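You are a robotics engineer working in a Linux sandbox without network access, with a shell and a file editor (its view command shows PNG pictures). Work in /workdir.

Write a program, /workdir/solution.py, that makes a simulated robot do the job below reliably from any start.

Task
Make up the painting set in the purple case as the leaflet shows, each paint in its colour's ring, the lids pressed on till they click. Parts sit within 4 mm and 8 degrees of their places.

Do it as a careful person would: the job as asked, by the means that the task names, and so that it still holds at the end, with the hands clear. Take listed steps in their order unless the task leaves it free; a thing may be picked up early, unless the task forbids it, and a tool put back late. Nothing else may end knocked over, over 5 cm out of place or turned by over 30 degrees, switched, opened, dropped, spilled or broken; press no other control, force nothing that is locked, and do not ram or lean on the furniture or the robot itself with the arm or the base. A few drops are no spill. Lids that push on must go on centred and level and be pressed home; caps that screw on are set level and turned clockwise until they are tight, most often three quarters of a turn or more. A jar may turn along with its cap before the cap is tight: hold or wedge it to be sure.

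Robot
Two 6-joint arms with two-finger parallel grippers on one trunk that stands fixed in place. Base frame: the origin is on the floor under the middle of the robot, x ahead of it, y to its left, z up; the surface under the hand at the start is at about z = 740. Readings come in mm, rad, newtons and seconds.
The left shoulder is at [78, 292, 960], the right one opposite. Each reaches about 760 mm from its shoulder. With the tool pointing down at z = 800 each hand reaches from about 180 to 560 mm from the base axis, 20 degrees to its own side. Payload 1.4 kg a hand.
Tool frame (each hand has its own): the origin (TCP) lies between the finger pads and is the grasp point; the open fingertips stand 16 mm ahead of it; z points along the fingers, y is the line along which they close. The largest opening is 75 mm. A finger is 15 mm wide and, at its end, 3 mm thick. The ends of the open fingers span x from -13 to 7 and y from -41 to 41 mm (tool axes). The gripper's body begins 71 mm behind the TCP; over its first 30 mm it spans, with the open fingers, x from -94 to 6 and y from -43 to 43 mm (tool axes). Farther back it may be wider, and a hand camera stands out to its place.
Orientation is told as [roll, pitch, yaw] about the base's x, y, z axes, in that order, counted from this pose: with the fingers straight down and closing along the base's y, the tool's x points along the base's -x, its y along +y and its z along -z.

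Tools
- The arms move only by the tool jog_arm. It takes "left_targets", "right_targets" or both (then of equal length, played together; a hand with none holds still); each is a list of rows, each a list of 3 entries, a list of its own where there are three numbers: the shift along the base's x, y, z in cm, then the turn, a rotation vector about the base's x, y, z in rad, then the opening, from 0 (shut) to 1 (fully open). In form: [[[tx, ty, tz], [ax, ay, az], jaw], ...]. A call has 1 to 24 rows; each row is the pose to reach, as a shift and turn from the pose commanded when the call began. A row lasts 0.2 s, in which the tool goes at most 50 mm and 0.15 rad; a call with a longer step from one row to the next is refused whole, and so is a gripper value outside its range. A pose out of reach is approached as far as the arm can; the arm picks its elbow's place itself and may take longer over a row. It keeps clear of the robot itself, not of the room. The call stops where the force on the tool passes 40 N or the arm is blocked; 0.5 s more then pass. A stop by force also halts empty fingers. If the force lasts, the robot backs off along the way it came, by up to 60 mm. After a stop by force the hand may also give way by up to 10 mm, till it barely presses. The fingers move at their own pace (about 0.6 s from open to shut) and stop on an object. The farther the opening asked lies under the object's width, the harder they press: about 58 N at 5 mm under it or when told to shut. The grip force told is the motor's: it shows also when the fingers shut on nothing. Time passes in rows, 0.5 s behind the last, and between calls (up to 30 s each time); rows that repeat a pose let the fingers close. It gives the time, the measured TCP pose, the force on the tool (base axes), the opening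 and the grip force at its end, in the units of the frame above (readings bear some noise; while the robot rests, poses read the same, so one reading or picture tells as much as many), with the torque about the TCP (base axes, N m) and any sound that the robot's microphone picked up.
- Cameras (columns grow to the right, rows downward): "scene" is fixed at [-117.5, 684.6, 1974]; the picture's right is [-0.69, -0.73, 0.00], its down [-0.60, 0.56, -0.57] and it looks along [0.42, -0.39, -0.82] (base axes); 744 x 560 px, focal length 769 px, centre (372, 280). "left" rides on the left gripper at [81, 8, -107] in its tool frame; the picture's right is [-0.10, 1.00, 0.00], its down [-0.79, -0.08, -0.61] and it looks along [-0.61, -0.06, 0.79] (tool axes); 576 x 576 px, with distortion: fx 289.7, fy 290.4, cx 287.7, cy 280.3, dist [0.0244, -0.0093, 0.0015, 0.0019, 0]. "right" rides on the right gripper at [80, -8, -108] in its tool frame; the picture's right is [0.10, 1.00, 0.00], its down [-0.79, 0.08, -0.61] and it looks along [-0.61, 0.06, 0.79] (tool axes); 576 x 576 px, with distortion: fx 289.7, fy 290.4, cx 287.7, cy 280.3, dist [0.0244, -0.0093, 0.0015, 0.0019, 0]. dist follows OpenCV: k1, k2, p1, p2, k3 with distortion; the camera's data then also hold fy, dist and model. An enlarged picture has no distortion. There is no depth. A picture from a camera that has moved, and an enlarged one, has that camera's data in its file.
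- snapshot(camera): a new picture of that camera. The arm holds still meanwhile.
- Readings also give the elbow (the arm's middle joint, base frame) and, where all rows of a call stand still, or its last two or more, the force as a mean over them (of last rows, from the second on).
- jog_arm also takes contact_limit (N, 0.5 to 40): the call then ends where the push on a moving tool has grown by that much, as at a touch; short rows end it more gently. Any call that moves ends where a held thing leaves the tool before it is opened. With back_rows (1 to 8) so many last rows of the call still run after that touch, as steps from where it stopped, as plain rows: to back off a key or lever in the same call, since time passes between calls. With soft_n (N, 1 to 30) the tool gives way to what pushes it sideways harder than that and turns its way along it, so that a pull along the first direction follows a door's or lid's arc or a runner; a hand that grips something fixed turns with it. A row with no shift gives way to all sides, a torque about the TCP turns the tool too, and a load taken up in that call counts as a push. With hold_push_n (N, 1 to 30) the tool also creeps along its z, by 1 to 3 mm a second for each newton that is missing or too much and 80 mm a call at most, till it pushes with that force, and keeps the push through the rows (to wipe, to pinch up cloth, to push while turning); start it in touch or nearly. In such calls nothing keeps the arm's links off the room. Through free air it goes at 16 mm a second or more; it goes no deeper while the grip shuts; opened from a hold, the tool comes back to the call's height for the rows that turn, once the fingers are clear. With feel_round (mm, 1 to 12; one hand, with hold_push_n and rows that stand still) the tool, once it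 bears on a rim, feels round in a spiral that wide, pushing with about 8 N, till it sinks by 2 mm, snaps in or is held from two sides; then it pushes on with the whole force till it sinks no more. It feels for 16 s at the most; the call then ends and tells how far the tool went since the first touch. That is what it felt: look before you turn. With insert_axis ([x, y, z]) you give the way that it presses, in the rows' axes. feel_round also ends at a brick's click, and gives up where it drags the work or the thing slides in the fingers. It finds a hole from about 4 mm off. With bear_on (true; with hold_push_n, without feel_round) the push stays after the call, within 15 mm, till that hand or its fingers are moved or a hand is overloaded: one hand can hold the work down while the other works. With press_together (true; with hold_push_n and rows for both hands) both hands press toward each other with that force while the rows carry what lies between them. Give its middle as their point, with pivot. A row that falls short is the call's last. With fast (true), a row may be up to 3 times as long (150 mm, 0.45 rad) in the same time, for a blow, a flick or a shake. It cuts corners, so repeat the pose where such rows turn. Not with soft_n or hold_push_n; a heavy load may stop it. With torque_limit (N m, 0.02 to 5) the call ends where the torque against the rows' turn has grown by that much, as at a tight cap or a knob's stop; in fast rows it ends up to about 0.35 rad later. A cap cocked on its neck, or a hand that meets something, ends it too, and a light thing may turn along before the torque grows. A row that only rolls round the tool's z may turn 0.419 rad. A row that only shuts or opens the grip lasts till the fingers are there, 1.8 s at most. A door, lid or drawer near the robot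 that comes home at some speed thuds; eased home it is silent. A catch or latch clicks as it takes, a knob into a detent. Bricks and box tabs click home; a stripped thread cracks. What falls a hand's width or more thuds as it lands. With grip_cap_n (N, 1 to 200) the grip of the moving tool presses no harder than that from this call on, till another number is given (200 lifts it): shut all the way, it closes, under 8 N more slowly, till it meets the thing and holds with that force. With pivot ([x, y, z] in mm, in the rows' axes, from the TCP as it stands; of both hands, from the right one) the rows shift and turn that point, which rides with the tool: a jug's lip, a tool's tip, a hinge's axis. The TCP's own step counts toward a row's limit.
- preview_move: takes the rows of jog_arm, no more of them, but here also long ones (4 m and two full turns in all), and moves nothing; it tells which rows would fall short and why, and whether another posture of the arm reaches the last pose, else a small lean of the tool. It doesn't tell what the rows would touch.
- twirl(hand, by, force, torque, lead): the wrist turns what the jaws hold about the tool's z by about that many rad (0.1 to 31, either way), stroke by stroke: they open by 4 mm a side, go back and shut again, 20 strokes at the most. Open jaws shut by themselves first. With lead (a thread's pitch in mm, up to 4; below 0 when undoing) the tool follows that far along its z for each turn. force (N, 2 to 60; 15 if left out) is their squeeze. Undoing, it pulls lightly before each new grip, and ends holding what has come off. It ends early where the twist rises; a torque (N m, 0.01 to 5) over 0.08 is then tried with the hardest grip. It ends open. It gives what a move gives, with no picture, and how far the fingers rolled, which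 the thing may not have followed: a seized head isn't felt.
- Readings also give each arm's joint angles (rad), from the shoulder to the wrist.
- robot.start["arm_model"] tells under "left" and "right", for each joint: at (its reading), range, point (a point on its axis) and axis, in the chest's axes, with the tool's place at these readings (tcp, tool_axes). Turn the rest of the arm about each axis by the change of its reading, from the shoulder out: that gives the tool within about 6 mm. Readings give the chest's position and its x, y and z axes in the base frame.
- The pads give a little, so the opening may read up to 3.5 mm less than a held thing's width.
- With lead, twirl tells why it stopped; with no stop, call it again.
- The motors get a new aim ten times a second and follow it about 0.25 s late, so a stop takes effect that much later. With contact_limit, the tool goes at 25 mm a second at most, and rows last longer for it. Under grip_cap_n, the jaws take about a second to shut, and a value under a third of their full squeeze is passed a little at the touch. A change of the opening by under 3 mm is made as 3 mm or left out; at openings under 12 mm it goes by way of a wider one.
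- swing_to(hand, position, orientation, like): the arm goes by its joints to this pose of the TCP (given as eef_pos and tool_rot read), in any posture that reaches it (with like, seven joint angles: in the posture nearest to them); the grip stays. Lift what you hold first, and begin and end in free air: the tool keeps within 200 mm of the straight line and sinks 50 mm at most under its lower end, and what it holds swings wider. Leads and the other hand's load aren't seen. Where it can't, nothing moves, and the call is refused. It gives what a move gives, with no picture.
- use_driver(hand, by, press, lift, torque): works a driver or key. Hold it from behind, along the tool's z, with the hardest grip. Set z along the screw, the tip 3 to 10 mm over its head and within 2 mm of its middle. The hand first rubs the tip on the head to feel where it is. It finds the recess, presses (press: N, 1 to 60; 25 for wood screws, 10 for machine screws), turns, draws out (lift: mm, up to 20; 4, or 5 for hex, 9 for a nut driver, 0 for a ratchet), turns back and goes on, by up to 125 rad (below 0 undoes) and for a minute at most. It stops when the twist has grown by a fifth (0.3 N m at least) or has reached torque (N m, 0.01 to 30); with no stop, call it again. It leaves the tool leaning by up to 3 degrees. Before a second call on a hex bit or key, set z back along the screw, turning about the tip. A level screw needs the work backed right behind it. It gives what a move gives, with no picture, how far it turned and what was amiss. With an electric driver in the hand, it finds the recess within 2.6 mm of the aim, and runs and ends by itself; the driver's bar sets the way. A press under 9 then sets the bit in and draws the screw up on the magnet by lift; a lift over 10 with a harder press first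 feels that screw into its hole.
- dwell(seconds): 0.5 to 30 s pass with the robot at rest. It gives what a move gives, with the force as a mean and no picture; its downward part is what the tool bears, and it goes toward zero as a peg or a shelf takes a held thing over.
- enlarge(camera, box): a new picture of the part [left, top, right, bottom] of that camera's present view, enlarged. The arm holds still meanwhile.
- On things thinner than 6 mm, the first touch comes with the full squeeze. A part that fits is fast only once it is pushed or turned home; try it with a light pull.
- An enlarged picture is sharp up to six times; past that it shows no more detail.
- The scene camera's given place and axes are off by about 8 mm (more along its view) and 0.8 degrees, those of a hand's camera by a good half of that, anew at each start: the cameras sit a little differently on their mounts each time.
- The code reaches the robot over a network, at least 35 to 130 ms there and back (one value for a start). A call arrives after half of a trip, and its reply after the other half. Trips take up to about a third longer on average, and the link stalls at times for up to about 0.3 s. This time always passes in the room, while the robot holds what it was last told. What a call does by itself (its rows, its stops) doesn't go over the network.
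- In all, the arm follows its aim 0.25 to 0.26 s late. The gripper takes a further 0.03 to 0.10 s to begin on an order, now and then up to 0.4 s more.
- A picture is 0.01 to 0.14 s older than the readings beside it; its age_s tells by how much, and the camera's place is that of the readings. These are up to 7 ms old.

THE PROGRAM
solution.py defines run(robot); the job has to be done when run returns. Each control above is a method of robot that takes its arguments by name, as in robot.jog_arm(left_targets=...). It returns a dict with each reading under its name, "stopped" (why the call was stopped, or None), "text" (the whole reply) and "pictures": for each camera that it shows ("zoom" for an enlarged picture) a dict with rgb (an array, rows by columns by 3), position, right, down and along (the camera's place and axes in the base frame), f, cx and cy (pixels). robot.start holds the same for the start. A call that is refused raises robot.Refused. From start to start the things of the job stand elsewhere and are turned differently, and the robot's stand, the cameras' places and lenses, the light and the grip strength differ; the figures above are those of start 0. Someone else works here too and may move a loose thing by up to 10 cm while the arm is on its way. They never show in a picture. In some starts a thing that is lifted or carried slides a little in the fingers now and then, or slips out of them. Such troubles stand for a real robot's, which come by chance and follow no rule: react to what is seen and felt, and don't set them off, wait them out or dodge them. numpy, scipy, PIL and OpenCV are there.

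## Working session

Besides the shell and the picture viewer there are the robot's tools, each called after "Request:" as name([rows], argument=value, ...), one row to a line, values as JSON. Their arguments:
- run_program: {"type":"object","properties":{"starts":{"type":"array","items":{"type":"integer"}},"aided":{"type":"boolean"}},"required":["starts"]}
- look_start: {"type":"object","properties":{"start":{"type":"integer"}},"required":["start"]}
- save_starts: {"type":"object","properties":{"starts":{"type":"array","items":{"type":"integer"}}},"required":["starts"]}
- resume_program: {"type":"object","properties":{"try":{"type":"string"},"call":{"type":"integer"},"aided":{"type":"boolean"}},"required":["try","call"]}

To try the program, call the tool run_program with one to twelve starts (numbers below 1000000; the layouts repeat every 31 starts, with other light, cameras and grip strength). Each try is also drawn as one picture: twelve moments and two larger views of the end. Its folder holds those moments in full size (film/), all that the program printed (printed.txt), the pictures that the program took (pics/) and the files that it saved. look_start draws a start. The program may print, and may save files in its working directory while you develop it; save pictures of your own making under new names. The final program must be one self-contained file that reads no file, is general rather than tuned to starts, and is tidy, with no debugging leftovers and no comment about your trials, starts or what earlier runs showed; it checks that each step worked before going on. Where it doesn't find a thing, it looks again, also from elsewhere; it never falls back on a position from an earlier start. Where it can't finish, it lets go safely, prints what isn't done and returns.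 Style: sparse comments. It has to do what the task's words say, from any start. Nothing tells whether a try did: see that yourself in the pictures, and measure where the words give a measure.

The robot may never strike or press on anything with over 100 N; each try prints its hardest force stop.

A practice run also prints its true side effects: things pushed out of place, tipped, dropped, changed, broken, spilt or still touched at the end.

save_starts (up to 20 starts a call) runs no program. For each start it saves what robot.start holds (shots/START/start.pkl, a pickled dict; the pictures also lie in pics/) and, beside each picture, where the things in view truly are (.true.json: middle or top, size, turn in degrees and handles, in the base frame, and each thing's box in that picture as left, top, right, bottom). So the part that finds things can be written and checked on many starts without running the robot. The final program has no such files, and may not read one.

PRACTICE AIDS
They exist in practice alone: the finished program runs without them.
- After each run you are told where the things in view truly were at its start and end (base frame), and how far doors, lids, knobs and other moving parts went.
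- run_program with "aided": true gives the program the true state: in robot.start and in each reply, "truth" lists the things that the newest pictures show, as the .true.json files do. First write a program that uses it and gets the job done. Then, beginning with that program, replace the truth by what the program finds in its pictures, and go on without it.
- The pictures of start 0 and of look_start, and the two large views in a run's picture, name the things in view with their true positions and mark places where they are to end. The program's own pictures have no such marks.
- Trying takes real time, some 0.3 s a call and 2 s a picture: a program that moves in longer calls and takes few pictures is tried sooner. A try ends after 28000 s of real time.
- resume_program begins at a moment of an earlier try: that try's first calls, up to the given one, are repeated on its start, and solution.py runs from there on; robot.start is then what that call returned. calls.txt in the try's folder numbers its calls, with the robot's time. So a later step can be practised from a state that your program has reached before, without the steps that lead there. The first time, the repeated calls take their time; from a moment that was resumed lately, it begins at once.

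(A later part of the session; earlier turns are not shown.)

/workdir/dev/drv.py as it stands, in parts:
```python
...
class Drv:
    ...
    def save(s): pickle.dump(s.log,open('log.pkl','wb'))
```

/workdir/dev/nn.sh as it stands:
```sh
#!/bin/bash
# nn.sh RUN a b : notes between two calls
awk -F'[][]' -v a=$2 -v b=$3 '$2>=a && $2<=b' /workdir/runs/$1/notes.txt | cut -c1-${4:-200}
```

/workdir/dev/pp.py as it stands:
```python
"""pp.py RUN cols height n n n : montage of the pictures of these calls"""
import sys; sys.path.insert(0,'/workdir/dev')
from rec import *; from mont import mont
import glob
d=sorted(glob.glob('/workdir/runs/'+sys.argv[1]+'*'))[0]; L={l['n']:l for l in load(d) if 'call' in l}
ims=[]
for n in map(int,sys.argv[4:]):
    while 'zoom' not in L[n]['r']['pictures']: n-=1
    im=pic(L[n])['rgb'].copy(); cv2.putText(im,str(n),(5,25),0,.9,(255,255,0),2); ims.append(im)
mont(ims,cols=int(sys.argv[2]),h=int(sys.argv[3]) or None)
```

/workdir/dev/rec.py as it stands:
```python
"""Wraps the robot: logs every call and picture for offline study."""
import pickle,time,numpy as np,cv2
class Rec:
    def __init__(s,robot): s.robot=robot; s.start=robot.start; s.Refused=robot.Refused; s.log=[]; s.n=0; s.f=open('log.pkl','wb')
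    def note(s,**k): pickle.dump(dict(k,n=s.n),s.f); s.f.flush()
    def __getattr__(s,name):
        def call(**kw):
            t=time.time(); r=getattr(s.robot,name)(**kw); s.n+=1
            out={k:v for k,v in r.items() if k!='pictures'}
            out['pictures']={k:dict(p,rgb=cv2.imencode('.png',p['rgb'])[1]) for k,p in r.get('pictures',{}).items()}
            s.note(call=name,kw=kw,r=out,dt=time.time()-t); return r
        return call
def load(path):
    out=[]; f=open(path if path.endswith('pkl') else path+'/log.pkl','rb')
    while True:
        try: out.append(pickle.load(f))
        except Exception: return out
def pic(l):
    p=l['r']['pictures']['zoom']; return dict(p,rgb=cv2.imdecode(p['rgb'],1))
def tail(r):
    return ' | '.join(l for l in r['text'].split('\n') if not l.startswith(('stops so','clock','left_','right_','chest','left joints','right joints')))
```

```bash
cd /workdir && cat src/55_world.py src/57_plan.py
```

```text
COUNTS = {"lid": len(PAINTS), "brush": len(SLOTS)}
LID_ON, BRUSH_REST = FLOOR + 20.5, 12.0


def home(model, place):
    """Where a part ends, in the case's frame."""
    return flat(*{**FIGURES, **PAINTS, **SLOTS}[place], 0, LID_ON if model.name == "lid" else FLOOR)


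class Part:
    """`pose` is None while it is not known where the part lies; `near` is where it was last."""

    def __init__(self, model):
        self.model, self.pose, self.place, self.near = model, None, None, None
        self.setbacks, self.tried = 0, []

    def lose(self):
        if self.pose is not None:
            self.near, self.pose, self.place = self.xy, None, None

    @property
    def xy(self):
        return self.pose[:2, 3]


def level(T):
    return flat(*T[:2, 3], yaw_of(T), T[2, 3])


def rectangle(x0, x1, y0, y1):
    return np.array([[x0, y0, 0], [x1, y0, 0], [x1, y1, 0], [x0, y1, 0]], float)


def disc(radius):
    n = int(radius)
    return (norm(vec(*np.mgrid[-n:n + 1, -n:n + 1])) <= radius).astype(np.uint8)


class World:
    """The table as seen so far: its bare places, the leaflet, the brushes' rest and the parts."""
    LOW, HIGH, CELL = np.array([0.0, -800.0]), np.array([1100.0, 900.0]), 2.0

    def __init__(self, cal):
        self.cal, self.rests, self.leaflet = cal, [], None
        self.kit = [Part(model) for name, model in MODELS.items() for _ in range(COUNTS.get(name, 1))]
        self.grid = vec(*np.meshgrid(*[np.arange(a, b, self.CELL) for a, b in zip(self.LOW, self.HIGH)]))
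        self.seen, self.green, self.pale, self.dark = np.zeros((4,) + self.grid.shape[:2], bool)
        self.mat = np.zeros(self.grid.shape[:2], np.float32)

    @property
    def parts(self):
        return [p for p in self.kit if p.pose is not None]

    def cell(self, P):
        return (P[..., :2] - self.LOW) / self.CELL

    def on_case(self, P, margin=0.0):
        case = self.cal.case()
        return (abs((P[..., :2] - case[:2, 3]) @ case[:2, :2]) < [160 + margin, 104 + margin]).all(-1)

    def behind_leaflet(self, P):
        if self.leaflet is None:
            return np.full(P.shape[:-1], -1.0)
        Q = (P[..., :2] - self.leaflet[:2, 3]) @ self.leaflet[:2, :2]
        return np.where(abs(Q[..., 1]) < 225, Q[..., 0], -1.0)

    def chart(self, view, cam):
        logs, shown, P = view.plan_view(cam, TABLE, self.LOW, self.HIGH, self.CELL)
        shown &= norm(P[..., :2] - cam[:2, 3]) < 2.2 * (cam[2, 3] - TABLE)
        light, plain = logs.mean(-1) - view.light, abs(greenness(logs) - 0.02) < 0.065
        self.seen |= shown
        self.green |= shown & table_green(logs)
        self.pale |= shown & plain & (light > -0.7)
        self.dark |= shown & plain & (light < -0.8)
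        dark = cv2.morphologyEx((self.dark & ~self.green).astype(np.float32), cv2.MORPH_OPEN, disc(5))
        self.mat = 3 * cv2.morphologyEx(dark, cv2.MORPH_CLOSE, disc(20))

    def unseen(self, xy):
        """How many cells round a spot have not shown in any picture."""
        return (~self.seen & (norm(self.grid - xy) < 150)).sum()

    def find_leaflet(self):
        """Its foot is the long border between the table and paper behind the case."""
        side = (self.pale & ~self.green).astype(np.float32)[::2, ::2] - self.green[::2, ::2]
        P = self.grid[::2, ::2]
        d = P - self.cal.case()[:2, 3]
        allowed = (d[..., 0] > 120) & (d[..., 0] < 420) & (abs(d[..., 1]) < 160)
        best = 0.45
        for yaw in np.arange(-14, 15, 2) * DEG:
            Q = vec(*np.meshgrid(np.arange(-80, 81, 4), np.arange(-216, 217, 4))) @ rz(yaw)[:2, :2]
            template = (np.sign(Q[..., 0]) * (abs(Q) < [18, 205]).all(-1)).astype(np.float32)
            score = cv2.filter2D(side, -1, template / abs(template).sum()) * allowed
            if score.max() > best:
                best, self.leaflet = score.max(), flat(*P.reshape(-1, 2)[score.argmax()], yaw)

    def grounds(self, model, xy):
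        """The heights at which the foot of a part may lie here, the likeliest first."""
        if self.on_case(xy):
            under = [(p.model, self.pose_of(p)) for p in self.parts if p.place]
            return [TABLE + FOAM] + [T[2, 3] + m.height for m, T in under if norm(T[:2, 3] - xy) < 22]
        z = TABLE + float(sample(self.mat, self.cell(xy)[None, None])[0, 0])
        return [TABLE + BRUSH_REST, z] if model.name == "brush" else [z]

    def ground(self, model, T):
        return min(self.grounds(model, T[:2, 3]), key=lambda z: abs(z - T[2, 3]))

    def heights(self, without=None):
        """How high things stand over the table, cell by cell."""
        H = np.maximum(self.mat, (3.5 * self.behind_leaflet(self.grid)).clip(0, 320).astype(np.float32))

        def draw(T, P, height):
            cv2.fillPoly(H, [np.round(self.cell(apply(T, P)) * 8).astype(np.int32)], float(height), shift=3)

        for T in self.rests:
            draw(T, rectangle(-22, 22, -45, 51), 5)
            draw(T, rectangle(-22, 22, -40, -26), 14)
            draw(T, rectangle(-22, 22, 28, 42), 14)
        case = self.cal.case()
        draw(case, rectangle(-160, 160, -104, 104), RIM)
        draw(case, rectangle(-153, 153, -97, 97), FOAM)
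        for slot in SLOTS:
            draw(case, lifted(CASE.holes[slot], 0), FLOOR)
        for part in sorted(self.parts, key=lambda p: self.pose_of(p)[2, 3] + p.model.height):
            if part is not without:
                T = self.pose_of(part)
                draw(T, lifted(part.model.rim, 0), T[2, 3] - TABLE + part.model.height + 1)
        return H

    def pose_of(self, part):
        return self.cal.case() @ home(part.model, part.place) if part.place else part.pose

    def clearance(self, H, P):
        """The least height of each set of points over the map H."""
        i = self.cell(P).round().astype(int)
        under = H[i[..., 1].clip(0, H.shape[0] - 1), i[..., 0].clip(0, H.shape[1] - 1)]
        return (P[..., 2] - TABLE - under).min(-1)

    def bare_spots(self, H, radius):
        bare = cv2.morphologyEx(self.green.astype(np.uint8), cv2.MORPH_CLOSE, disc(16)) & (H == 0)
        room = cv2.distanceTransform(bare.astype(np.uint8), cv2.DIST_L2, 5)[::5, ::5] * self.CELL
        P = self.grid[::5, ::5]
        room[(P[..., 0] > 660) | (abs(P[..., 1]) > 600)] = 0
        spots = []
        while room.max() > radius:
            spots.append(P.reshape(-1, 2)[np.minimum(room, radius + 35).argmax()])
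            room[norm(P - spots[-1]) < 45] = 0
        return np.reshape(spots, (-1, 2))

    def loose(self, name=None):
        return [p for p in self.parts if not p.place and name in (None, p.model.name)]

    def lost(self, name=None):
        return [p for p in self.kit if p.pose is None and name in (None, p.model.name)]

    def places(self, name):
        """The places that are ready for such a part."""
        taken = [p.place for p in self.kit if p.model.name == name]
        pots = [p.place for p in self.kit if p.place and p.model.name in PAINTS]
        return [p for p in {"brush": SLOTS, "lid": pots}.get(name, [name]) if p not in taken]

    def absorb(self, fit):
        """Takes a sighting as the known part nearest to it, or as one that was missing."""
        T, name = level(fit.pose), fit.model.name
        here = [p for p in self.loose() if norm(p.xy - T[:2, 3]) < (30 if p.model is fit.model else 20)]
        same = [p for p in here if p.model is fit.model] + self.lost(name)
        if name not in COUNTS and fit.share > 0.7:
            same += self.loose(name)
        if not same:
            return None
        for part in here:
            part.lose()
        same[0].pose = T
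        return same[0]


HEADINGS = np.arange(36) * 10 * DEG
TILTS = np.array([0, 10, 19, 27, 34, 40, 45, 49, 52, 55, 58, 60, -14, -26, -36]) * DEG
PAD = resample(np.array([[5.7, 16.3], [-6.5, 16.3], [-46, -27.5], [5.7, -27.5]]), 0.5)
STOPOVER = 9.0
RELEASE = 8.0


def pad_span(tilt, height):
    """From the TCP: the pad's lowest level, and how far back and ahead it reaches within `height` above that."""
    Q = np.insert(PAD, 1, 0, axis=1) @ attitude(0, tilt).T
    low = Q[:, 2].min()
    x = Q[Q[:, 2] <= low + height, 0]
    return low, x.min(), x.max()


def pinch(P, N, back, ahead):
    """For pads from x = back to ahead closing along y: the middle, the width and how askew the contacts push."""
    inside = (P[:, 0] > back) & (P[:, 0] < ahead)
    if inside.sum() < 8:
        return 0.0, 0.0, np.pi
    P, N = P[inside], N[inside]
    touch = [s * P[:, 1] > (s * P[:, 1]).max() - 0.35 for s in (1, -1)]
    width, (a, b) = np.ptp(P[:, 1]), [P[t, 0] for t in touch]
    skew = np.arctan2(max(a.min() - b.max(), b.min() - a.max(), 0), width)
    slope = max(np.arcsin(max(N[t, 0].min(), -N[t, 0].max(), 0)) for t in touch)
    return (P[:, 1].max() + P[:, 1].min()) / 2, width, max(skew, 0.7 * slope)


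class Grasps:
    """The ways to hold a part, as arrays; `pose` is the tool in the part's frame.

    Those not marked `firm` hold a pot high and by its near side, only to bring it within reach."""

    def __init__(self, model):
        rows = list(self.of_brush() if model.name == "brush" else self.of_upright(model))
        self.pose, self.heading, self.tilt, self.width, self.opening, self.cost, self.firm = map(np.array, zip(*rows))
        if model.name == "brush":
            self.twins = pose((0, 0, 5)) @ pose(R=ry(np.arange(-6, 7) * 12 * DEG)) @ pose((0, 0, -5))
        else:
            n = model.symmetry or len(HEADINGS)
            self.twins = flat(0, 0, np.arange(n) * 2 * np.pi / n, 0)

    @staticmethod
    def of_brush():
        for i in (9, 27):
            for j, tilt in enumerate(TILTS[:8]):
                low, back, ahead = pad_span(tilt, 4)
                for lean in np.arange(-4, 5) * 12 * DEG:
                    G = pose((0, 0, 5), rz(HEADINGS[i]) @ rx(lean)) @ pose((-(back + ahead) / 2, 0, -3.5 - low),
                                                                          attitude(0, tilt))
                    yield G, i, j, 10.0, 24.0, (lean / 0.5) ** 2, True

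    @staticmethod
    def of_upright(model):
        rim, pot = resample(model.rim, 0.5), model.name in PAINTS
        foot = 3.0 if model.name == "lid" else 12.0 if pot else 7.0
        kinds = [(True, foot, (0, 3, -3, 6, -6) if model.symmetry else (0,))]
        kinds += [(False, 21.0, (shift,)) for shift in (0, -4, -7, -10, -12) if pot]
        for (j, tilt), (firm, foot, shifts) in itertools.product(enumerate(TILTS), kinds):
            if not firm and tilt < 50 * DEG:
                continue
            low, back, ahead = pad_span(tilt, min(model.height - 1.5 - foot, 9))
            _, far_back, far_ahead = pad_span(tilt, model.height + 2 - foot)
            half = min((ahead - back) / 2, 11)
            middle = back + half
            for i, heading in enumerate(HEADINGS):
                P, N = rim @ rz(heading)[:2, :2], outward(rim) @ rz(heading)[:2, :2]
                options = []
                for shift in shifts:
                    pinches = [pinch(P, N, shift + e - half, shift + e + half) for e in (0, -1.5, 1.5)]
                    askew = np.mean([p[2] for p in pinches])
                    options.append(((askew / (13 * DEG)) ** 2 + (shift / 6) ** 2, shift, *pinches[0][:2]))
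                cost, shift, y, width = min(options)
                x = shift - middle
                swept = P[(P[:, 0] > x + far_back - 3) & (P[:, 0] < x + far_ahead + 3), 1]
                if cost < 4 or not firm:
                    yield (pose(R=rz(heading)) @ pose((x, y, foot - low), attitude(0, tilt)), i, j, width,
                           min(2 * abs(swept - y).max() + 14, 75), (cost if firm else 4 + 2 * cost) + 2 * (tilt < 0), firm)


class Move:
    """One pick and place: `grasp` is the tool in the part's frame; `goal` is a pose in the case or on the table."""

    def __init__(self, hand, grasps, i, goal, place, cost):
        self.hand, self.index, self.goal, self.place, self.cost = hand, i, goal, place, cost
        self.grasp, self.width, self.opening = grasps.pose[i], grasps.width[i], grasps.opening[i]
        self.firm, self.pull = grasps.firm[i], None


class Drag:
    """Shut fingertips on a flat part's top, at `grasp` in its frame, draw it along by `pull`."""

    def __init__(self, hand, grasp, pull, cost):
        self.hand, self.grasp, self.pull, self.cost = hand, grasp, pull, cost
        self.index, self.opening, self.place = None, 0.0, None


class Planner:
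    def __init__(self, world):
        self.world, self.cal = world, world.cal
        self.grasps = {}

    def points(self, hand, T, opening, margin=0.0):
        P, side = hand_points(self.cal.mount(hand))
        spread = (np.asarray(opening)[..., None] * side / 2)[..., None] * T[..., None, :3, 1]
        return apply(T, P) + spread - margin * (side == 0)[:, None] * UP

    def maps(self, part):
        H = self.world.heights(part)
        return H, cv2.dilate(H, disc(1.5)), cv2.dilate(H, disc(4))

    def strain(self, hand, T, opening, maps, margin=2.0):
        """The cost of standing at tool poses: infinite out of reach or in collision.

        All but the fingers keep `margin` mm over things."""
        shape, T = T.shape[:-2], T.reshape(-1, 4, 4)
        opening, cost = np.broadcast_to(opening, shape).ravel(), np.full(len(T), np.inf)
        q, spare = inverse(hand, inv(self.cal.base(hand)) @ T)
        i = np.flatnonzero((spare > 0.5) & (q > LOW - 0.15).all(1) & (q < HIGH + 0.15).all(1))
        q, spare[i] = self.cal.joints(hand, T[i])
        both = np.array([q, self.cal.joints(hand, raised(T[i], 50))[0]])
        room = np.delete(np.minimum(both - LOW, HIGH - both), 2, axis=2).min((0, 2), initial=9)
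        ok = (room > 0.03) & (spare[i] > 0.5) & (q[:, 2] < 2.6) & (crowding(forward(hand, q)) == 0)
        i, room = i[ok], room[ok]
        for k in range(0, len(i), 2000):
            some = i[k:k + 2000]
            P = self.points(hand, T[some], opening[some], margin)
            tight, wide = [self.world.clearance(H, P) for H in maps[1:]]
            cost[some] = np.where(tight < 0, np.inf, 2.0 * (wide < 0) + (2 - tight).clip(0))
        tilt = np.arccos((-T[i, 2, 2]).clip(-1, 1))
        cost[i] += (tilt / 0.75) ** 4 + 4 * (1 - room / 0.25).clip(0) ** 2 + 6 * (1 - spare[i] / 20).clip(0) ** 3
        return cost.reshape(shape)

    def plan(self, part, places, busy=None, before=None):
        """The first move of the cheapest way into one of the places, by way of the table where need be."""
        model, case, maps = part.model, self.cal.case(), self.maps(part)
        if model.name not in self.grasps:
            self.grasps[model.name] = Grasps(model)
        g = self.grasps[model.name]
        goals = np.concatenate([home(model, place) @ g.twins for place in places])
        around = [H + min(part.pose[2, 3] - self.world.ground(model, part.pose), 0) for H in maps]
        take, leave, target = {}, {}, {}
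        for hand in SIDE:
            T = part.pose @ g.pose
            take[hand] = self.strain(hand, T, g.opening, around) + g.cost + 1.0 * (hand != busy)
            for R in part.tried:
                take[hand] += 3 * np.exp(10 * ((T[:, :3, :3] * R).sum((1, 2)) - 3))
            if before:
                take[hand] += 8 * ((np.arange(len(T)) != before.index) | (hand != before.hand))
            kinds = np.flatnonzero(g.firm & ((g.heading == 0) | bool(model.symmetry)))
            T = raised(case @ goals, short_of_home(model))[:, None] @ g.pose[kinds]
            cost = 2 * self.strain(hand, T, g.width[kinds] + (2 if model.name == "brush" else RELEASE), maps, 4)
            cost += len(part.tried) * (TILTS[g.tilt[kinds]] / 0.5) ** 2
            leave[hand], target[hand] = np.full(len(g.pose), np.inf), np.zeros((len(g.pose), 2), int)
            if model.symmetry:
                leave[hand][kinds], target[hand][kinds, 0] = cost.min(0), cost.argmin(0)
            else:
                for n, k in enumerate(kinds):
                    alike = g.firm & (g.tilt == g.tilt[k])
                    leave[hand][alike], target[hand][alike, 0] = cost[:, n].min(), cost[:, n].argmin()
                    target[hand][alike, 1] = g.heading[alike]
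        moves = []
        for hand in SIDE:
            i = (take[hand] + leave[hand]).argmin()
            k, back = target[hand][i]
            moves.append(Move(hand, g, i, goals[k] @ flat(0, 0, -HEADINGS[back], 0), places[k // len(g.twins)],
                              take[hand][i] + leave[hand][i]))
        if min(m.cost for m in moves) > STOPOVER:
            moves += self.by_table(model, g, maps, take, leave)
        best = min(moves, key=lambda m: m.cost)
        if not np.isfinite(best.cost) and model.name not in (*PAINTS, "brush"):
            best = min((self.drag(hand, part, g, around) for hand in SIDE), key=lambda m: m.cost)
        return best if np.isfinite(best.cost) else None

    def by_table(self, model, g, maps, take, leave):
        spots = self.world.bare_spots(maps[0], model.radius + 12)
        if not len(spots):
            return []
        turned = (np.arange(len(HEADINGS))[:, None] + g.heading) % len(HEADINGS)
        costs = {}
        for hand in SIDE:
            table = np.full((len(spots), len(HEADINGS), len(TILTS), 2), np.inf, np.float32)
            for j, firm in set(zip(g.tilt, g.firm)):
                alike = np.flatnonzero((g.tilt == j) & (g.firm == firm))
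                i = alike[g.cost[alike].argmin()]
                T = flat(spots[:, :1], spots[:, 1:], HEADINGS - HEADINGS[g.heading[i]]) @ g.pose[i]
                table[:, :, j, int(firm)] = self.strain(hand, T, g.opening[alike].max(), maps)
            costs[hand] = table[:, turned, g.tilt, g.firm.astype(int)]
        to_go = dict(leave)
        for _ in range(3):
            onward = np.min([(costs[h] + to_go[h] + g.cost).min(2) for h in SIDE], 0) + STOPOVER
            via = {h: (costs[h] + onward[..., None]).reshape(-1, len(g.pose)) for h in SIDE}
            to_go = {h: np.minimum(leave[h], via[h].min(0)) for h in SIDE}
        moves = []
        for hand in SIDE:
            total = take[hand] + via[hand].min(0)
            i = total.argmin()
            spot, k = divmod(via[hand][:, i].argmin(), len(HEADINGS))
            moves.append(Move(hand, g, i, flat(*spots[spot], HEADINGS[k]), None, total[i]))
        return moves

    def drag(self, hand, part, g, maps):
        """The best way to draw a flat part over the table to where it can be taken."""
        inward = unit((root(hand) - part.pose[:3, 3]) * [1, 1, 0])
        azimuth = np.arctan2(-inward[1], -inward[0])
        slants = np.array([0, 30, 45, 52, 57, 60, 63]) * DEG
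        R = np.concatenate([attitude(azimuth, slants)] + [attitude(azimuth + s * np.pi / 2, 0, -s * slants) for s in (1, -1)])
        tips = R @ np.array([[x, y, 16.3] for x in (5.7, -6.5) for y in (-2.7, 2.7)]).T
        touch = np.c_[R[:, :2, 2] * 16.3, tips[:, 2].min(1)]
        T = pose(apply(part.pose, UP * part.model.height) + 3 * inward - touch, R)
        best = Drag(hand, None, None, np.inf)
        for angle, length in itertools.product(np.arange(-5, 7) * 30 * DEG, (30, 50, 75, 110)):
            pull = length * rz(angle) @ inward
            path = pose(np.linspace(0, 1, 8)[:, None] * pull)
            if self.world.clearance(maps[0], apply(path @ raised(part.pose, 3.5), lifted(part.model.rim * 1.2, 0))).min() < 0:
                continue
            onward = min((self.strain(h, path[-1] @ part.pose @ g.pose, g.opening, maps) + g.cost).min() for h in SIDE)
            cost = self.strain(hand, path[:, None] @ T, 0.0, maps).max(0) + min(onward, 30 - pull @ inward / 10) + length / 40
            if cost.min() < best.cost:
                best = Drag(hand, inv(part.pose) @ T[cost.argmin()], pull, cost.min())
        return best


def short_of_home(model):
    """How far above its end a part is let go, so that the fingers stay off the case."""
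    return 3.0 if model.name in FIGURES or model.name == "brush" else 0.0
```

```bash
cd /workdir && dev/nn.sh 022_start4 312 350 150; dev/nn.sh 022_start4 405 445 150;  dev/nn.sh 022_start8 640 690 150; python3 dev/pp.py 022_start10 3 330 414 418 420; cp /tmp/m.png /tmp/a.png; python3 dev/pp.py 022_start4 3 330 320 426 439; cp /tmp/m.png /tmp/b.png;  python3 dev/pp.py 022_start8 3 330 659 195 299; cp /tmp/m.png /tmp/c.png; python3 -c "
from PIL import Image
ims=[Image.open(f'/tmp/{c}.png') for c in 'abc']
W=max(i.width for i in ims); o=Image.new('RGB',(W,sum(i.height for i in ims))); y=0
for i in ims: o.paste(i,(0,y)); y+=i.height
o.save('/tmp/m.png')"
```

```text
[312] SETBACK lid stopped in row 12 (right hand)
[314] case right 77 0.74 1.10
[314] seated lid [-0.3  0.3  0.9] [ 0.3 -0.4  0. ] 0.96 1.00
[314] PLAN lid [ 347.9 -247.1] left 34.00 red 6.28
[319] lying lid [-1.6  1.  -0.2] 738.96 0.83 0.83 1.00
[320] SETBACK lid it is not where it was
[327] scan right lost []
[327] PLAN lid [ 345.6 -244.6] left 34.00 red 6.18
[332] SETBACK lid it is not where it was
[339] scan right lost []
[339] PLAN lid [ 345.5 -244.8] left 34.00 red 6.18
[344] lying lid [ 0.4 -1.4  0.4] 738.54 0.83 0.83 1.00
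[345] SETBACK lid it is not where it was
[347] PLAN lid [ 591.6 -239.4] right 52.00 yellow 11.52
[405] case scene 273 0.94 0.96
[408] scan right lost ['lid']
[408] seek lid []
[410] scan right lost ['lid']
[410] seek lid []
[422] scan scene lost []
[422] scan scene lost []
[422] scan scene lost []
[422] scan scene lost []
[422] scan scene lost []
[422] scan scene lost []
[422] scan scene lost []
[422] scan scene lost []
[422] scan scene lost []
[422] PLAN lid [ 346.6 -243.6] left 34.00 red 7.60
[425] lying lid [-1.2 -1.5 -1.2] 738.82 0.85 0.83 1.00
[426] SETBACK lid it is not where it was
[433] scan right lost []
[433] PLAN lid [ 345.2 -243.8] left 34.00 red 7.59
[438] lying lid [-0.  -1.6  1.5] 739.17 0.85 0.85 1.00
[439] SETBACK lid it is not where it was
[644] in hand [ 0. -0. -0.] [ 0. -0. -0.] 0.90 0.87 2
[651] case scene 305 0.96 3.05
[654] scan right lost []
[654] PLAN lid [292.7 -97.8] left 34.00 pink 7.63
[659] SETBACK lid it is not where it was
[663] scan left lost []
[663] PLAN lid [294.9 -99. ] left 34.00 pink 6.63
[665] lying lid [-2.1 -0.2  0.9] 739.57 0.85 0.85 1.00
[666] SETBACK lid it is not where it was
[670] scan left lost []
[670] PLAN lid [294.5 -99. ] left 34.00 pink 6.63
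[672] lying lid [-1.5 -0.5  0.5] 739.63 0.85 0.85 1.00
[673] SETBACK lid it is not where it was
[677] scan left lost []
[677] PLAN lid [295.2 -99.6] left 34.00 pink 6.63
[679] lying lid [-2.2  0.   2.2] 739.39 0.85 0.85 1.00
[680] SETBACK lid it is not where it was
[684] scan left lost []
[684] PLAN lid [294.4 -99.7] left 34.00 pink 6.63
[686] lying lid [-1.4  0.4  1.3] 739.27 0.86 0.86 1.00
[687] lying lid [-0.  0.  0.] 739.29 0.85 0.85 1.00
[687] PLAN lid [292.9 -99.3] left 34.00 pink 6.63
[689] confirm lid [0.8 0.2 0.4] [-0.3 -0.4 -0. ] 0.81 0.90 1.00
[689] around [1.9 0.7 0.5] 1.92 [-0.2  0.2 -0.1] miss [1.1 0.5 0.1] [-0.  -0.4  0.9]
[690] gripped 33.80 34.97 26.00
```

View /tmp/m.png

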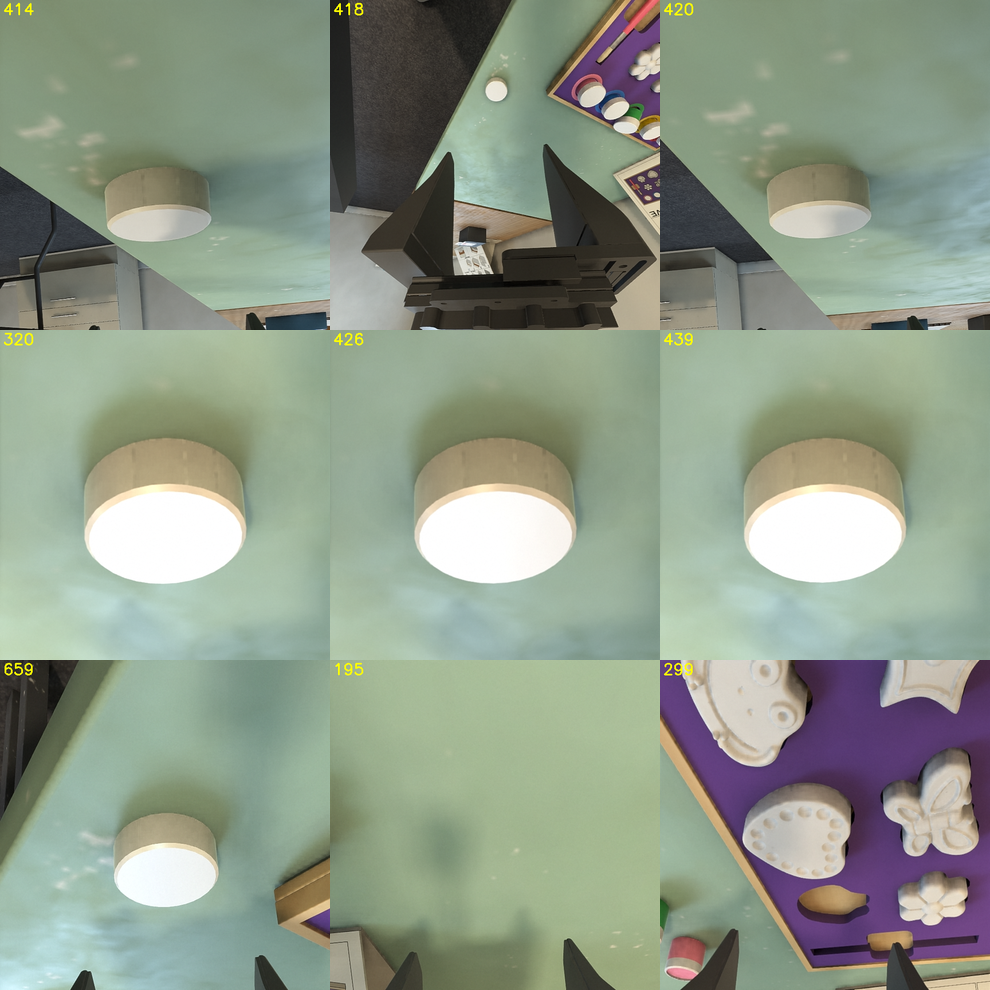

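```bash
cd /workdir && cat src/36_parts.py
```

```text
class Upright:
    """A part with upright walls, in its own frame: z from its foot, turned as it lies in the case."""
    GRID = 0.25

    def __init__(self, name, rim, height, rounding, symmetry, colour="white"):
        self.name, self.height, self.rounding, self.symmetry, self.colour = name, height, rounding, symmetry, colour
        self.spin = 0 if symmetry else 2
        self.rim = resample(rim, 1.5)
        self.out = outward(self.rim)
        self.radius = norm(self.rim).max()
        self.layers = [("white", lifted(self.rim, z)) for z in np.linspace(0, height - rounding / 2, 7)]
        inside = np.zeros((320, 320), np.uint8)
        cv2.fillPoly(inside, [np.round((rim / self.GRID + 159.5) * 16).astype(np.int32)], 1, shift=4)
        self.depth = cv2.distanceTransform(inside, cv2.DIST_L2, 5) * self.GRID

    def blocks(self, P, eye):
        """Whether the lines of sight through the points P pass through the part."""
        z = np.linspace(0.1, self.height - 0.1, 40)
        d = P - eye
        d[:, 2] = np.minimum(d[:, 2], -0.05 * norm(d[:, :2]))
        xy = P[:, None, :2] + d[:, None, :2] * ((z - P[:, 2:]) / d[:, 2:])[..., None]
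        inset = self.rounding - np.sqrt(self.rounding ** 2 - np.maximum(z - self.height + self.rounding, 0) ** 2)
        return (sample(self.depth, xy / self.GRID + 159.5) > inset + 0.3).any(1)

    def edges(self, eye):
        """The outline as seen from eye: points, tangents, inward directions and the colours inside."""
        N = lifted(self.out, 0)
        along, r = np.cross(UP, N), self.rounding
        centre = lifted(self.rim, self.height - r) - r * N
        ray = unit(centre - eye)
        away = (ray * N).sum(1)
        top = unit(N * abs(ray[:, 2:]) + UP * abs(away)[:, None])
        near = away < 0
        P = np.where(near[:, None], lifted(self.rim, 0), centre + r * top)
        N = np.where(near[:, None], unit(N - UP), top)
        grazing = np.flatnonzero(near != np.roll(near, 1))
        for z in np.arange(2, self.height - r, 1.5):
            P = np.r_[P, lifted(self.rim[grazing], z)]
            N, along = np.r_[N, lifted(self.out[grazing], 0)], np.r_[along, np.tile(UP, (len(grazing), 1))]
        free = ~self.blocks(P + 0.6 * N, eye)
        return P[free], along[free], -N[free], np.zeros((free.sum(), 3))

    def creases(self, eye):
        return self.edges(eye)[:2]


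class Pot(Upright):
    LABEL, NECK, MOUTH, PAINT = 0.9, 21.0, 13.33, 27.7

    def __init__(self, colour):
        super().__init__(colour, circle(15, 96), 30.0, 1.6, 0, colour)
        hue = "red" if colour == "pink" else colour
        self.layers = [(hue if z < self.NECK else "white", lifted(self.rim, z)) for z in (0, 7, 14, 20, 21, 25, 30)]
        self.layers.append((hue, lifted(circle(12.8), 29.3)))

    def edges(self, eye):
        P, along, inward, tints = super().edges(eye)
        P[:, 2] = np.maximum(P[:, 2], self.LABEL)
        tints[P[:, 2] < self.NECK] = TINT[self.colour]
        N = lifted(circle(1, 56), 0)
        facing = (N * unit(eye * [1, 1, 0])).sum(1)
        band = (facing > 0.3) & (norm(eye[:2]) > 0.2 * eye[2])
        mouth = N * self.MOUTH + UP * np.where(facing > 0, 30, self.PAINT)[:, None]
        steep = eye[2] - 30 > np.where(facing > 0, 0.1, 0.6) * norm(eye[:2])
        more = np.r_[(N * 15 + UP * self.NECK)[band], mouth[steep]]
        around = np.cross(UP, unit(more * [1, 1, 0]))
        into = np.where(more[:, 2:] == self.NECK, -UP, np.cross(UP, around))
        return (np.r_[P, more], np.r_[along, around], np.r_[inward, into],
                np.r_[tints, np.tile(TINT[self.colour], (len(more), 1))])

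    def creases(self, eye):
        P, along = turned_lines(eye, 15, (self.LABEL, self.NECK, 29), ((14.1, 30), (self.MOUTH, 30)))
        paint = lifted(circle(self.MOUTH, 72), self.PAINT)
        paint = paint[norm((paint + (eye - paint) * (30 - self.PAINT) / max(eye[2] - self.PAINT, 1))[:, :2]) < self.MOUTH - 0.5]
        return np.r_[P, paint], np.r_[along, unit(np.cross(UP, paint))]


class Lid(Upright):
    def __init__(self):
        super().__init__("lid", circle(17.5, 96), 11.7, 1.3, 0)


def turned_lines(eye, radius, levels, on_top):
    """The lines on a round part that show from eye, as points and tangents."""
    N = lifted(circle(1, 72), 0)
    near = N[N @ unit(eye * [1, 1, 0]) > 0.35]
    rings = [near * radius + z * UP for z in levels] + [N * r + z * UP for r, z in on_top if eye[2] > z + 8]
    P = np.concatenate(rings)
    turn_off = np.arccos(min(radius / norm(eye[:2]), 1))
    z = np.arange(levels[0] + 1, levels[-1], 1.0)
    sides = np.concatenate([radius * rz(a) @ unit(eye * [1, 1, 0]) + z[:, None] * UP for a in (turn_off, -turn_off)])
    return np.r_[P, sides], np.r_[unit(np.cross(UP, P)), np.tile(UP, (len(sides), 1))]


class Brush:
    """Lies along y with its bristles ahead."""
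    name, symmetry, spin, height, radius = "brush", 1, 1, 10.0, 63.0
    END, FERRULE, BRISTLES, TIP = -62.5, 27.5, 44.5, 62.5

    def __init__(self):
        self.rim = resample(np.array([[5, self.END], [5, self.TIP], [-5, self.TIP], [-5, self.END]]), 2.5)
        self.out = outward(self.rim)
        spans = (("red", self.END, self.FERRULE), ("grey", self.FERRULE, self.BRISTLES), ("tan", self.BRISTLES, 60))
        self.layers = [(hue, np.array([[w, a, z], [w, b, z], [-w, b, z], [-w, a, z]]))
                       for w, z in ((3.5, 1.5), (5, 5), (3.5, 8.5)) for hue, a, b in spans]

    def edges(self, eye):
        axis = np.array([0.0, 1.0, 0.0])
        y = np.arange(self.END + 2, self.FERRULE - 1, 2.0)
        centre = vec(0, np.r_[y, y], 5)
        N = unit(np.cross(centre - eye, axis)) * np.repeat([1, -1], len(y))[:, None]
        parts = [(centre + 5 * N, np.tile(axis, (len(N), 1)), -N)]
        ring = np.insert(circle(1, 40), 1, 0, axis=1)
        facing = ring @ unit((eye - [0, 0, 5]) * [1, 0, 1])
        for y, inward, shown in ((self.FERRULE, -axis, facing > 0.3),
                                 (self.END, axis, facing * np.sign(eye[1] - self.END) > 0.3)):
            parts.append((5 * ring[shown] + [0, y, 5], np.cross(ring[shown], axis), np.tile(inward, (shown.sum(), 1))))
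        P, along, inward = [np.concatenate(p) for p in zip(*parts)]
        return P, along, inward, np.tile(TINT["handle"], (len(P), 1))

    def creases(self, eye):
        return self.edges(eye)[:2]


class Sunk:
    """A part of which only what stands above a level shows."""

    def __init__(self, model, depth):
        self.whole, self.depth, self.name, self.spin, self.height = model, depth, model.name, model.spin, model.height

    def edges(self, eye):
        return self.above(self.whole.edges(eye))

    def creases(self, eye):
        return self.above(self.whole.creases(eye))

    def above(self, lines):
        return [a[lines[0][:, 2] > self.depth] for a in lines]


def shrunk(P, by):
    P = resample(P, 0.5)
    Q = P - by * outward(P)
    return Q[norm(Q[:, None] - P).min(1) > by - 0.03]


MODELS = {name: Upright(name, shrunk(outline(POCKETS[name]), 1.05), height, rounding, symmetry)
          for name, height, rounding, symmetry in (("star", 16.7, 2.4, 5), ("butterfly", 16.1, 2.0, 1),
                                                   ("daisy", 16.1, 2.7, 6), ("frog", 16.7, 2.0, 1),
                                                   ("heart", 18.4, 1.8, 1), ("paw", 15.9, 1.7, 1))}
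MODELS.update({colour: Pot(colour) for colour in PAINTS})
MODELS.update(lid=Lid(), brush=Brush())


def off_white(logs, white):
    d = logs - white
    return np.hypot(greenness(d), 0.25 * (d[..., 0] - d[..., 2]))


def hue_maps(logs, white):
    """For each hue, from -1 to 1, how much the pixels look like it."""
    c, light = chroma(logs - white), (logs - white).mean(-1)
    plain = (0.085 - off_white(logs, white)) / 0.04
    maps = {"white": np.minimum(plain, (light + 0.95) / 0.15), "grey": plain + 0.5,
            "tan": np.minimum((c[..., 0] - c[..., 2] - 0.12) / 0.1, (c[..., 0] - c[..., 1] + 0.02) / 0.03)}
    for hue, tint, least in (("red", "handle", 0.2), ("yellow", "yellow", 0.6), ("green", "green", 0.33),
                             ("blue", "blue", 0.3)):
        amount = c @ unit(TINT[tint])
        maps[hue] = np.minimum((amount - least) / 0.08, (amount / (norm(c) + 1e-6) - 0.82) / 0.06)
    return {hue: m.clip(-1, 1).astype(np.float32) for hue, m in maps.items()}


def match(view, cam, spot, choices, span):
    """Slides silhouettes over the picture round a spot. Gives (score, model, pose), the best first."""
    middle = np.r_[spot[:2], spot[2] + 8]
    centre, scale = view.project(cam, middle), view.f / max((middle - cam[:3, 3]) @ cam[:3, 2], 30)
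    half = int(max(model.radius for model, _ in choices) * 1.25 + 14)
    steps = np.arange(-half - span, half + span + 1)
    u = centre + scale * vec(*np.meshgrid(steps, steps))
    shown = view.shows(u)
    maps = {hue: m * shown for hue, m in hue_maps(sample(view.log, u), view.white).items()}
    found = []
    for model, yaw in choices:
        T = flat(*spot[:2], yaw, spot[2])
        hues = sorted({hue for hue, _ in model.layers})
        drawn = np.zeros((2 * half + 1, 2 * half + 1), np.uint8)
        for hue, P in model.layers:
            corners = ((view.project(cam, apply(T, P)) - centre) / scale + half).clip(-999, 999)
            cv2.fillPoly(drawn, [np.round(corners * 8).astype(np.int32)], hues.index(hue) + 1, shift=3)
        score = sum(cv2.matchTemplate(maps[hue], (drawn == i + 1).astype(np.float32), cv2.TM_CCORR)
                    for i, hue in enumerate(hues))
        _, best, _, at = cv2.minMaxLoc(score)
        T[:2, 3] = view.ground(cam, centre + scale * (np.array(at) - span), middle[2])[:2]
        found.append((best, model, T))
    return sorted(found, key=lambda f: -f[0])


class Fit:
    """A part's pose fitted to its edges in a picture, with the share of the visible edge that agrees."""

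    def __init__(self, view, cam, model, guess, prior, reaches=(4, 2.5, 1.5, 1), start=None):
        self.model, self.pose = model, guess if start is None else start
        self.share, self.shown, self.crisp = 0.0, 0.0, 0.0
        self.points = np.zeros((0, 2))  # dev
        scale = view.f / max((guess[:3, 3] - cam[:3, 3]) @ cam[:3, 2], 30)
        axis = np.r_[0, 0, 0, guess[:3, model.spin]] * bool(model.spin)
        self.guess, self.prior, self.unspun = guess, prior, 1e6 * np.outer(axis, axis)
        prior = prior + self.unspun
        for reach in reaches:
            eye = inv(self.pose) @ cam
            P, along, inward, tints = model.edges(eye[:3, 3])
            u, n = view.normals(eye, P, along, inward)
            shown = view.shows(u) & view.shows(u - 3 * n)
            if shown.sum() < 12:
                self.share = 0.0
                return
            P, u, n, tints = apply(self.pose, P[shown]), u[shown], n[shown], tints[shown]
            pixels = max(round(reach * scale), 3)
            offset, strength, _, _ = scan(view, u, n, pixels, lambda c: self.likeness(c, tints, view.white))
            ok = (strength > 0.025) & view.shows(u + (offset[:, None] - 2) * n)
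            g = view.slopes(cam, P[ok], n[ok])
            x, _, r = robust_step(np.c_[g, np.cross(P[ok] - self.pose[:3, 3], g)], offset[ok], prior,
                                  between(self.pose, guess), max(0.6, 0.25 * scale, pixels / 5))
            self.pose = nudged(self.pose, x)
            self.share = np.exp(-0.5 * (r / max(0.8, 0.45 * scale)) ** 2).sum() / len(u)
            self.shown = shown.mean()
            self.points = u[ok] + offset[ok, None] * n[ok]  # dev

    def sharpen(self, view, cam, prior=None):
        """Moves the pose onto the sharpest lines nearby, trying several distances from the camera."""
        prior = (self.prior if prior is None else prior) + self.unspun
        for ranges in ((0, -1.5, 1.5, -3, 3, -5, 5), (0,)):
            eye, middle = inv(self.pose) @ cam, apply(self.pose, UP * self.model.height / 2)
            scale = view.f / ((middle - cam[:3, 3]) @ cam[:3, 2])
            P, along = self.model.creases(eye[:3, 3])
            u, n = view.normals(eye, P, along, along)
            shown = view.shows(u)
            if shown.sum() < 12:
                return self
            P, u, n = apply(self.pose, P[shown]), u[shown], n[shown]
            offsets, weights = ridges(view, u, n, max(1.1 * scale, 3))
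            g = view.slopes(cam, P, n)
            J = np.c_[g, np.cross(P - self.pose[:3, 3], g)]
            pull, tries = between(self.pose, self.guess), []
            for further in ranges:
                x = np.r_[further * unit(middle - cam[:3, 3]), 0, 0, 0]
                for spread in np.maximum(scale * np.array([0.22, 0.15, 0.1, 0.07, 0.07, 0.07]), 0.5):
                    near = weights * np.exp(-0.5 * ((offsets - (J @ x)[:, None]) / spread) ** 2)
                    w = near / (near.sum(1, keepdims=True) + 0.15) / (2 * spread) ** 2
                    x = np.linalg.solve(J.T @ (J * w.sum(1)[:, None]) + prior, J.T @ (w * offsets).sum(1) + prior @ pull)
                tries.append((np.log1p(near.sum(1) / 0.15).sum() / 4 - 0.5 * (x - pull) @ prior @ (x - pull), x))
            x = max(tries, key=lambda t: t[0])[1]
            self.pose = nudged(self.pose, x)
            self.crisp = (weights * np.exp(-0.5 * ((offsets - (J @ x)[:, None]) / max(0.2 * scale, 0.7)) ** 2)).max(1).mean()
        return self

    @staticmethod
    def likeness(logs, tints, white):
        pale = 0.3 * np.minimum((logs - white).mean(-1) + 0.7, 0) - np.minimum(off_white(logs, white), 0.3)
        coloured = 0.4 * ((logs - white) * unit(tints)[:, None]).sum(-1)
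        return np.where(tints.any(1)[:, None], coloured, pale)


LYING = stiffness([15, 15, 3], [1.5, 1.5, 15])
ASKEW = stiffness([15, 15, 4], [9, 9, 15])
FAR_OFF = stiffness([15, 15, 0.1], [0.5, 0.5, 15])


def paint_of(view, cam, T):
    """Tells red from pink by the deepest colour, as glare pales the paint."""
    side = 15 * unit((cam[:3, 3] - T[:3, 3]) * [1, 1, 0])
    depth = 0
    for P in (lifted(circle(7, 12), 28), np.array([rz(a) @ side + z * UP for a in (-0.5, 0, 0.5) for z in (8, 12, 16)])):
        u = view.project(cam, T[:3, 3] + P)
        logs = sample(view.log, u[None])[0]
        depth = max(depth, np.median((logs[:, 0] - logs[:, 1]) * view.shows(u)))
    return "red" if depth > 0.92 else "pink"


def best_fit(view, cam, spot, choices, span, prior, tries=4):
    view = view.about(cam, spot, 70)
    fits, found = [], match(view, cam, spot, choices, span)
    for score, model, T in found:
        if score < max(60, 0.7 * found[0][0]) or len(fits) == tries:
            break
        period = 2 * np.pi / max(model.symmetry, 1)
        if not any(f.model is model and abs(wrap(yaw_of(f.pose) - yaw_of(T), period)) < 16 * DEG for f in fits):
            fits.append(Fit(view, cam, model, T, prior))
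            fits[-1].merit = fits[-1].share + 0.5 * score / found[0][0]
    best = max(fits, key=lambda f: f.merit, default=None)
    if best is None or best.share < 0.6 or best.shown < 0.5:
        return None
    if best.model.name in ("red", "pink"):
        best.model = MODELS[paint_of(view, cam, best.pose)]
    return best


def turns_of(model):
    period = 360 / model.symmetry if model.symmetry else 1
    return [(model, a * DEG) for a in np.arange(0, period, 12)]


def detect(view, cam, low, high, skip, fit_at):
    """All the parts that show between two corners of the table, but for spots that `skip` turns down."""
    step = 2.0
    logs, shown, P = view.plan_view(cam, TABLE + 14, low, high, step)
    maps = {hue: np.where(shown, m, -1).astype(np.float32) for hue, m in hue_maps(logs, view.white).items()}
    reach = norm(vec(*np.mgrid[-30:31, -30:31])) * step
    disc, ring = [m.astype(np.float32) / m.sum() for m in (reach <= 11, abs(reach - 52) < 8)]
    thing = cv2.filter2D(np.max([maps[hue] for hue in ("white", "red", "yellow", "green", "blue")], 0), -1, disc)
    bare = shown & (table_green(logs) | (logs.mean(-1) < view.light - 0.8))
    thing[cv2.filter2D(bare.astype(np.float32), -1, ring) < 0.25 * cv2.filter2D(shown.astype(np.float32), -1, ring)] = -1
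    thing = cv2.GaussianBlur(thing, (0, 0), 3)
    choices = [c for name, model in MODELS.items() if name not in ("pink", "brush") for c in turns_of(model)]
    fits = []
    for _ in range(40):
        i = np.unravel_index(thing.argmax(), thing.shape)
        if thing[i] < 0.25:
            break
        fit = None if skip(P[i]) else fit_at(view, P[i][:2], choices, 16)
        thing[norm(P - P[i]) < 22] = -1
        if fit and not any(norm(f.pose[:2, 3] - fit.pose[:2, 3]) < 20 for f in fits):
            fits.append(fit)
            thing[norm(P[..., :2] - fit.pose[:2, 3]) < fit.model.radius + 6] = -1
    count, labels = cv2.connectedComponents((maps["red"] > 0).astype(np.uint8))
    for label in range(1, count):
        points = P[labels == label]
        if 80 < len(points) < 600 and not skip(points.mean(0)):
            middle, (w, h), angle = cv2.minAreaRect(points[:, :2].astype(np.float32))
            if max(w, h) > 50 and min(w, h) < 35:
                yaw = angle * DEG + (w > h) * np.pi / 2
                fits.append(fit_at(view, np.array(middle), [(MODELS["brush"], yaw + a) for a in (0, np.pi)], 35))
    return [f for f in fits if f]
```

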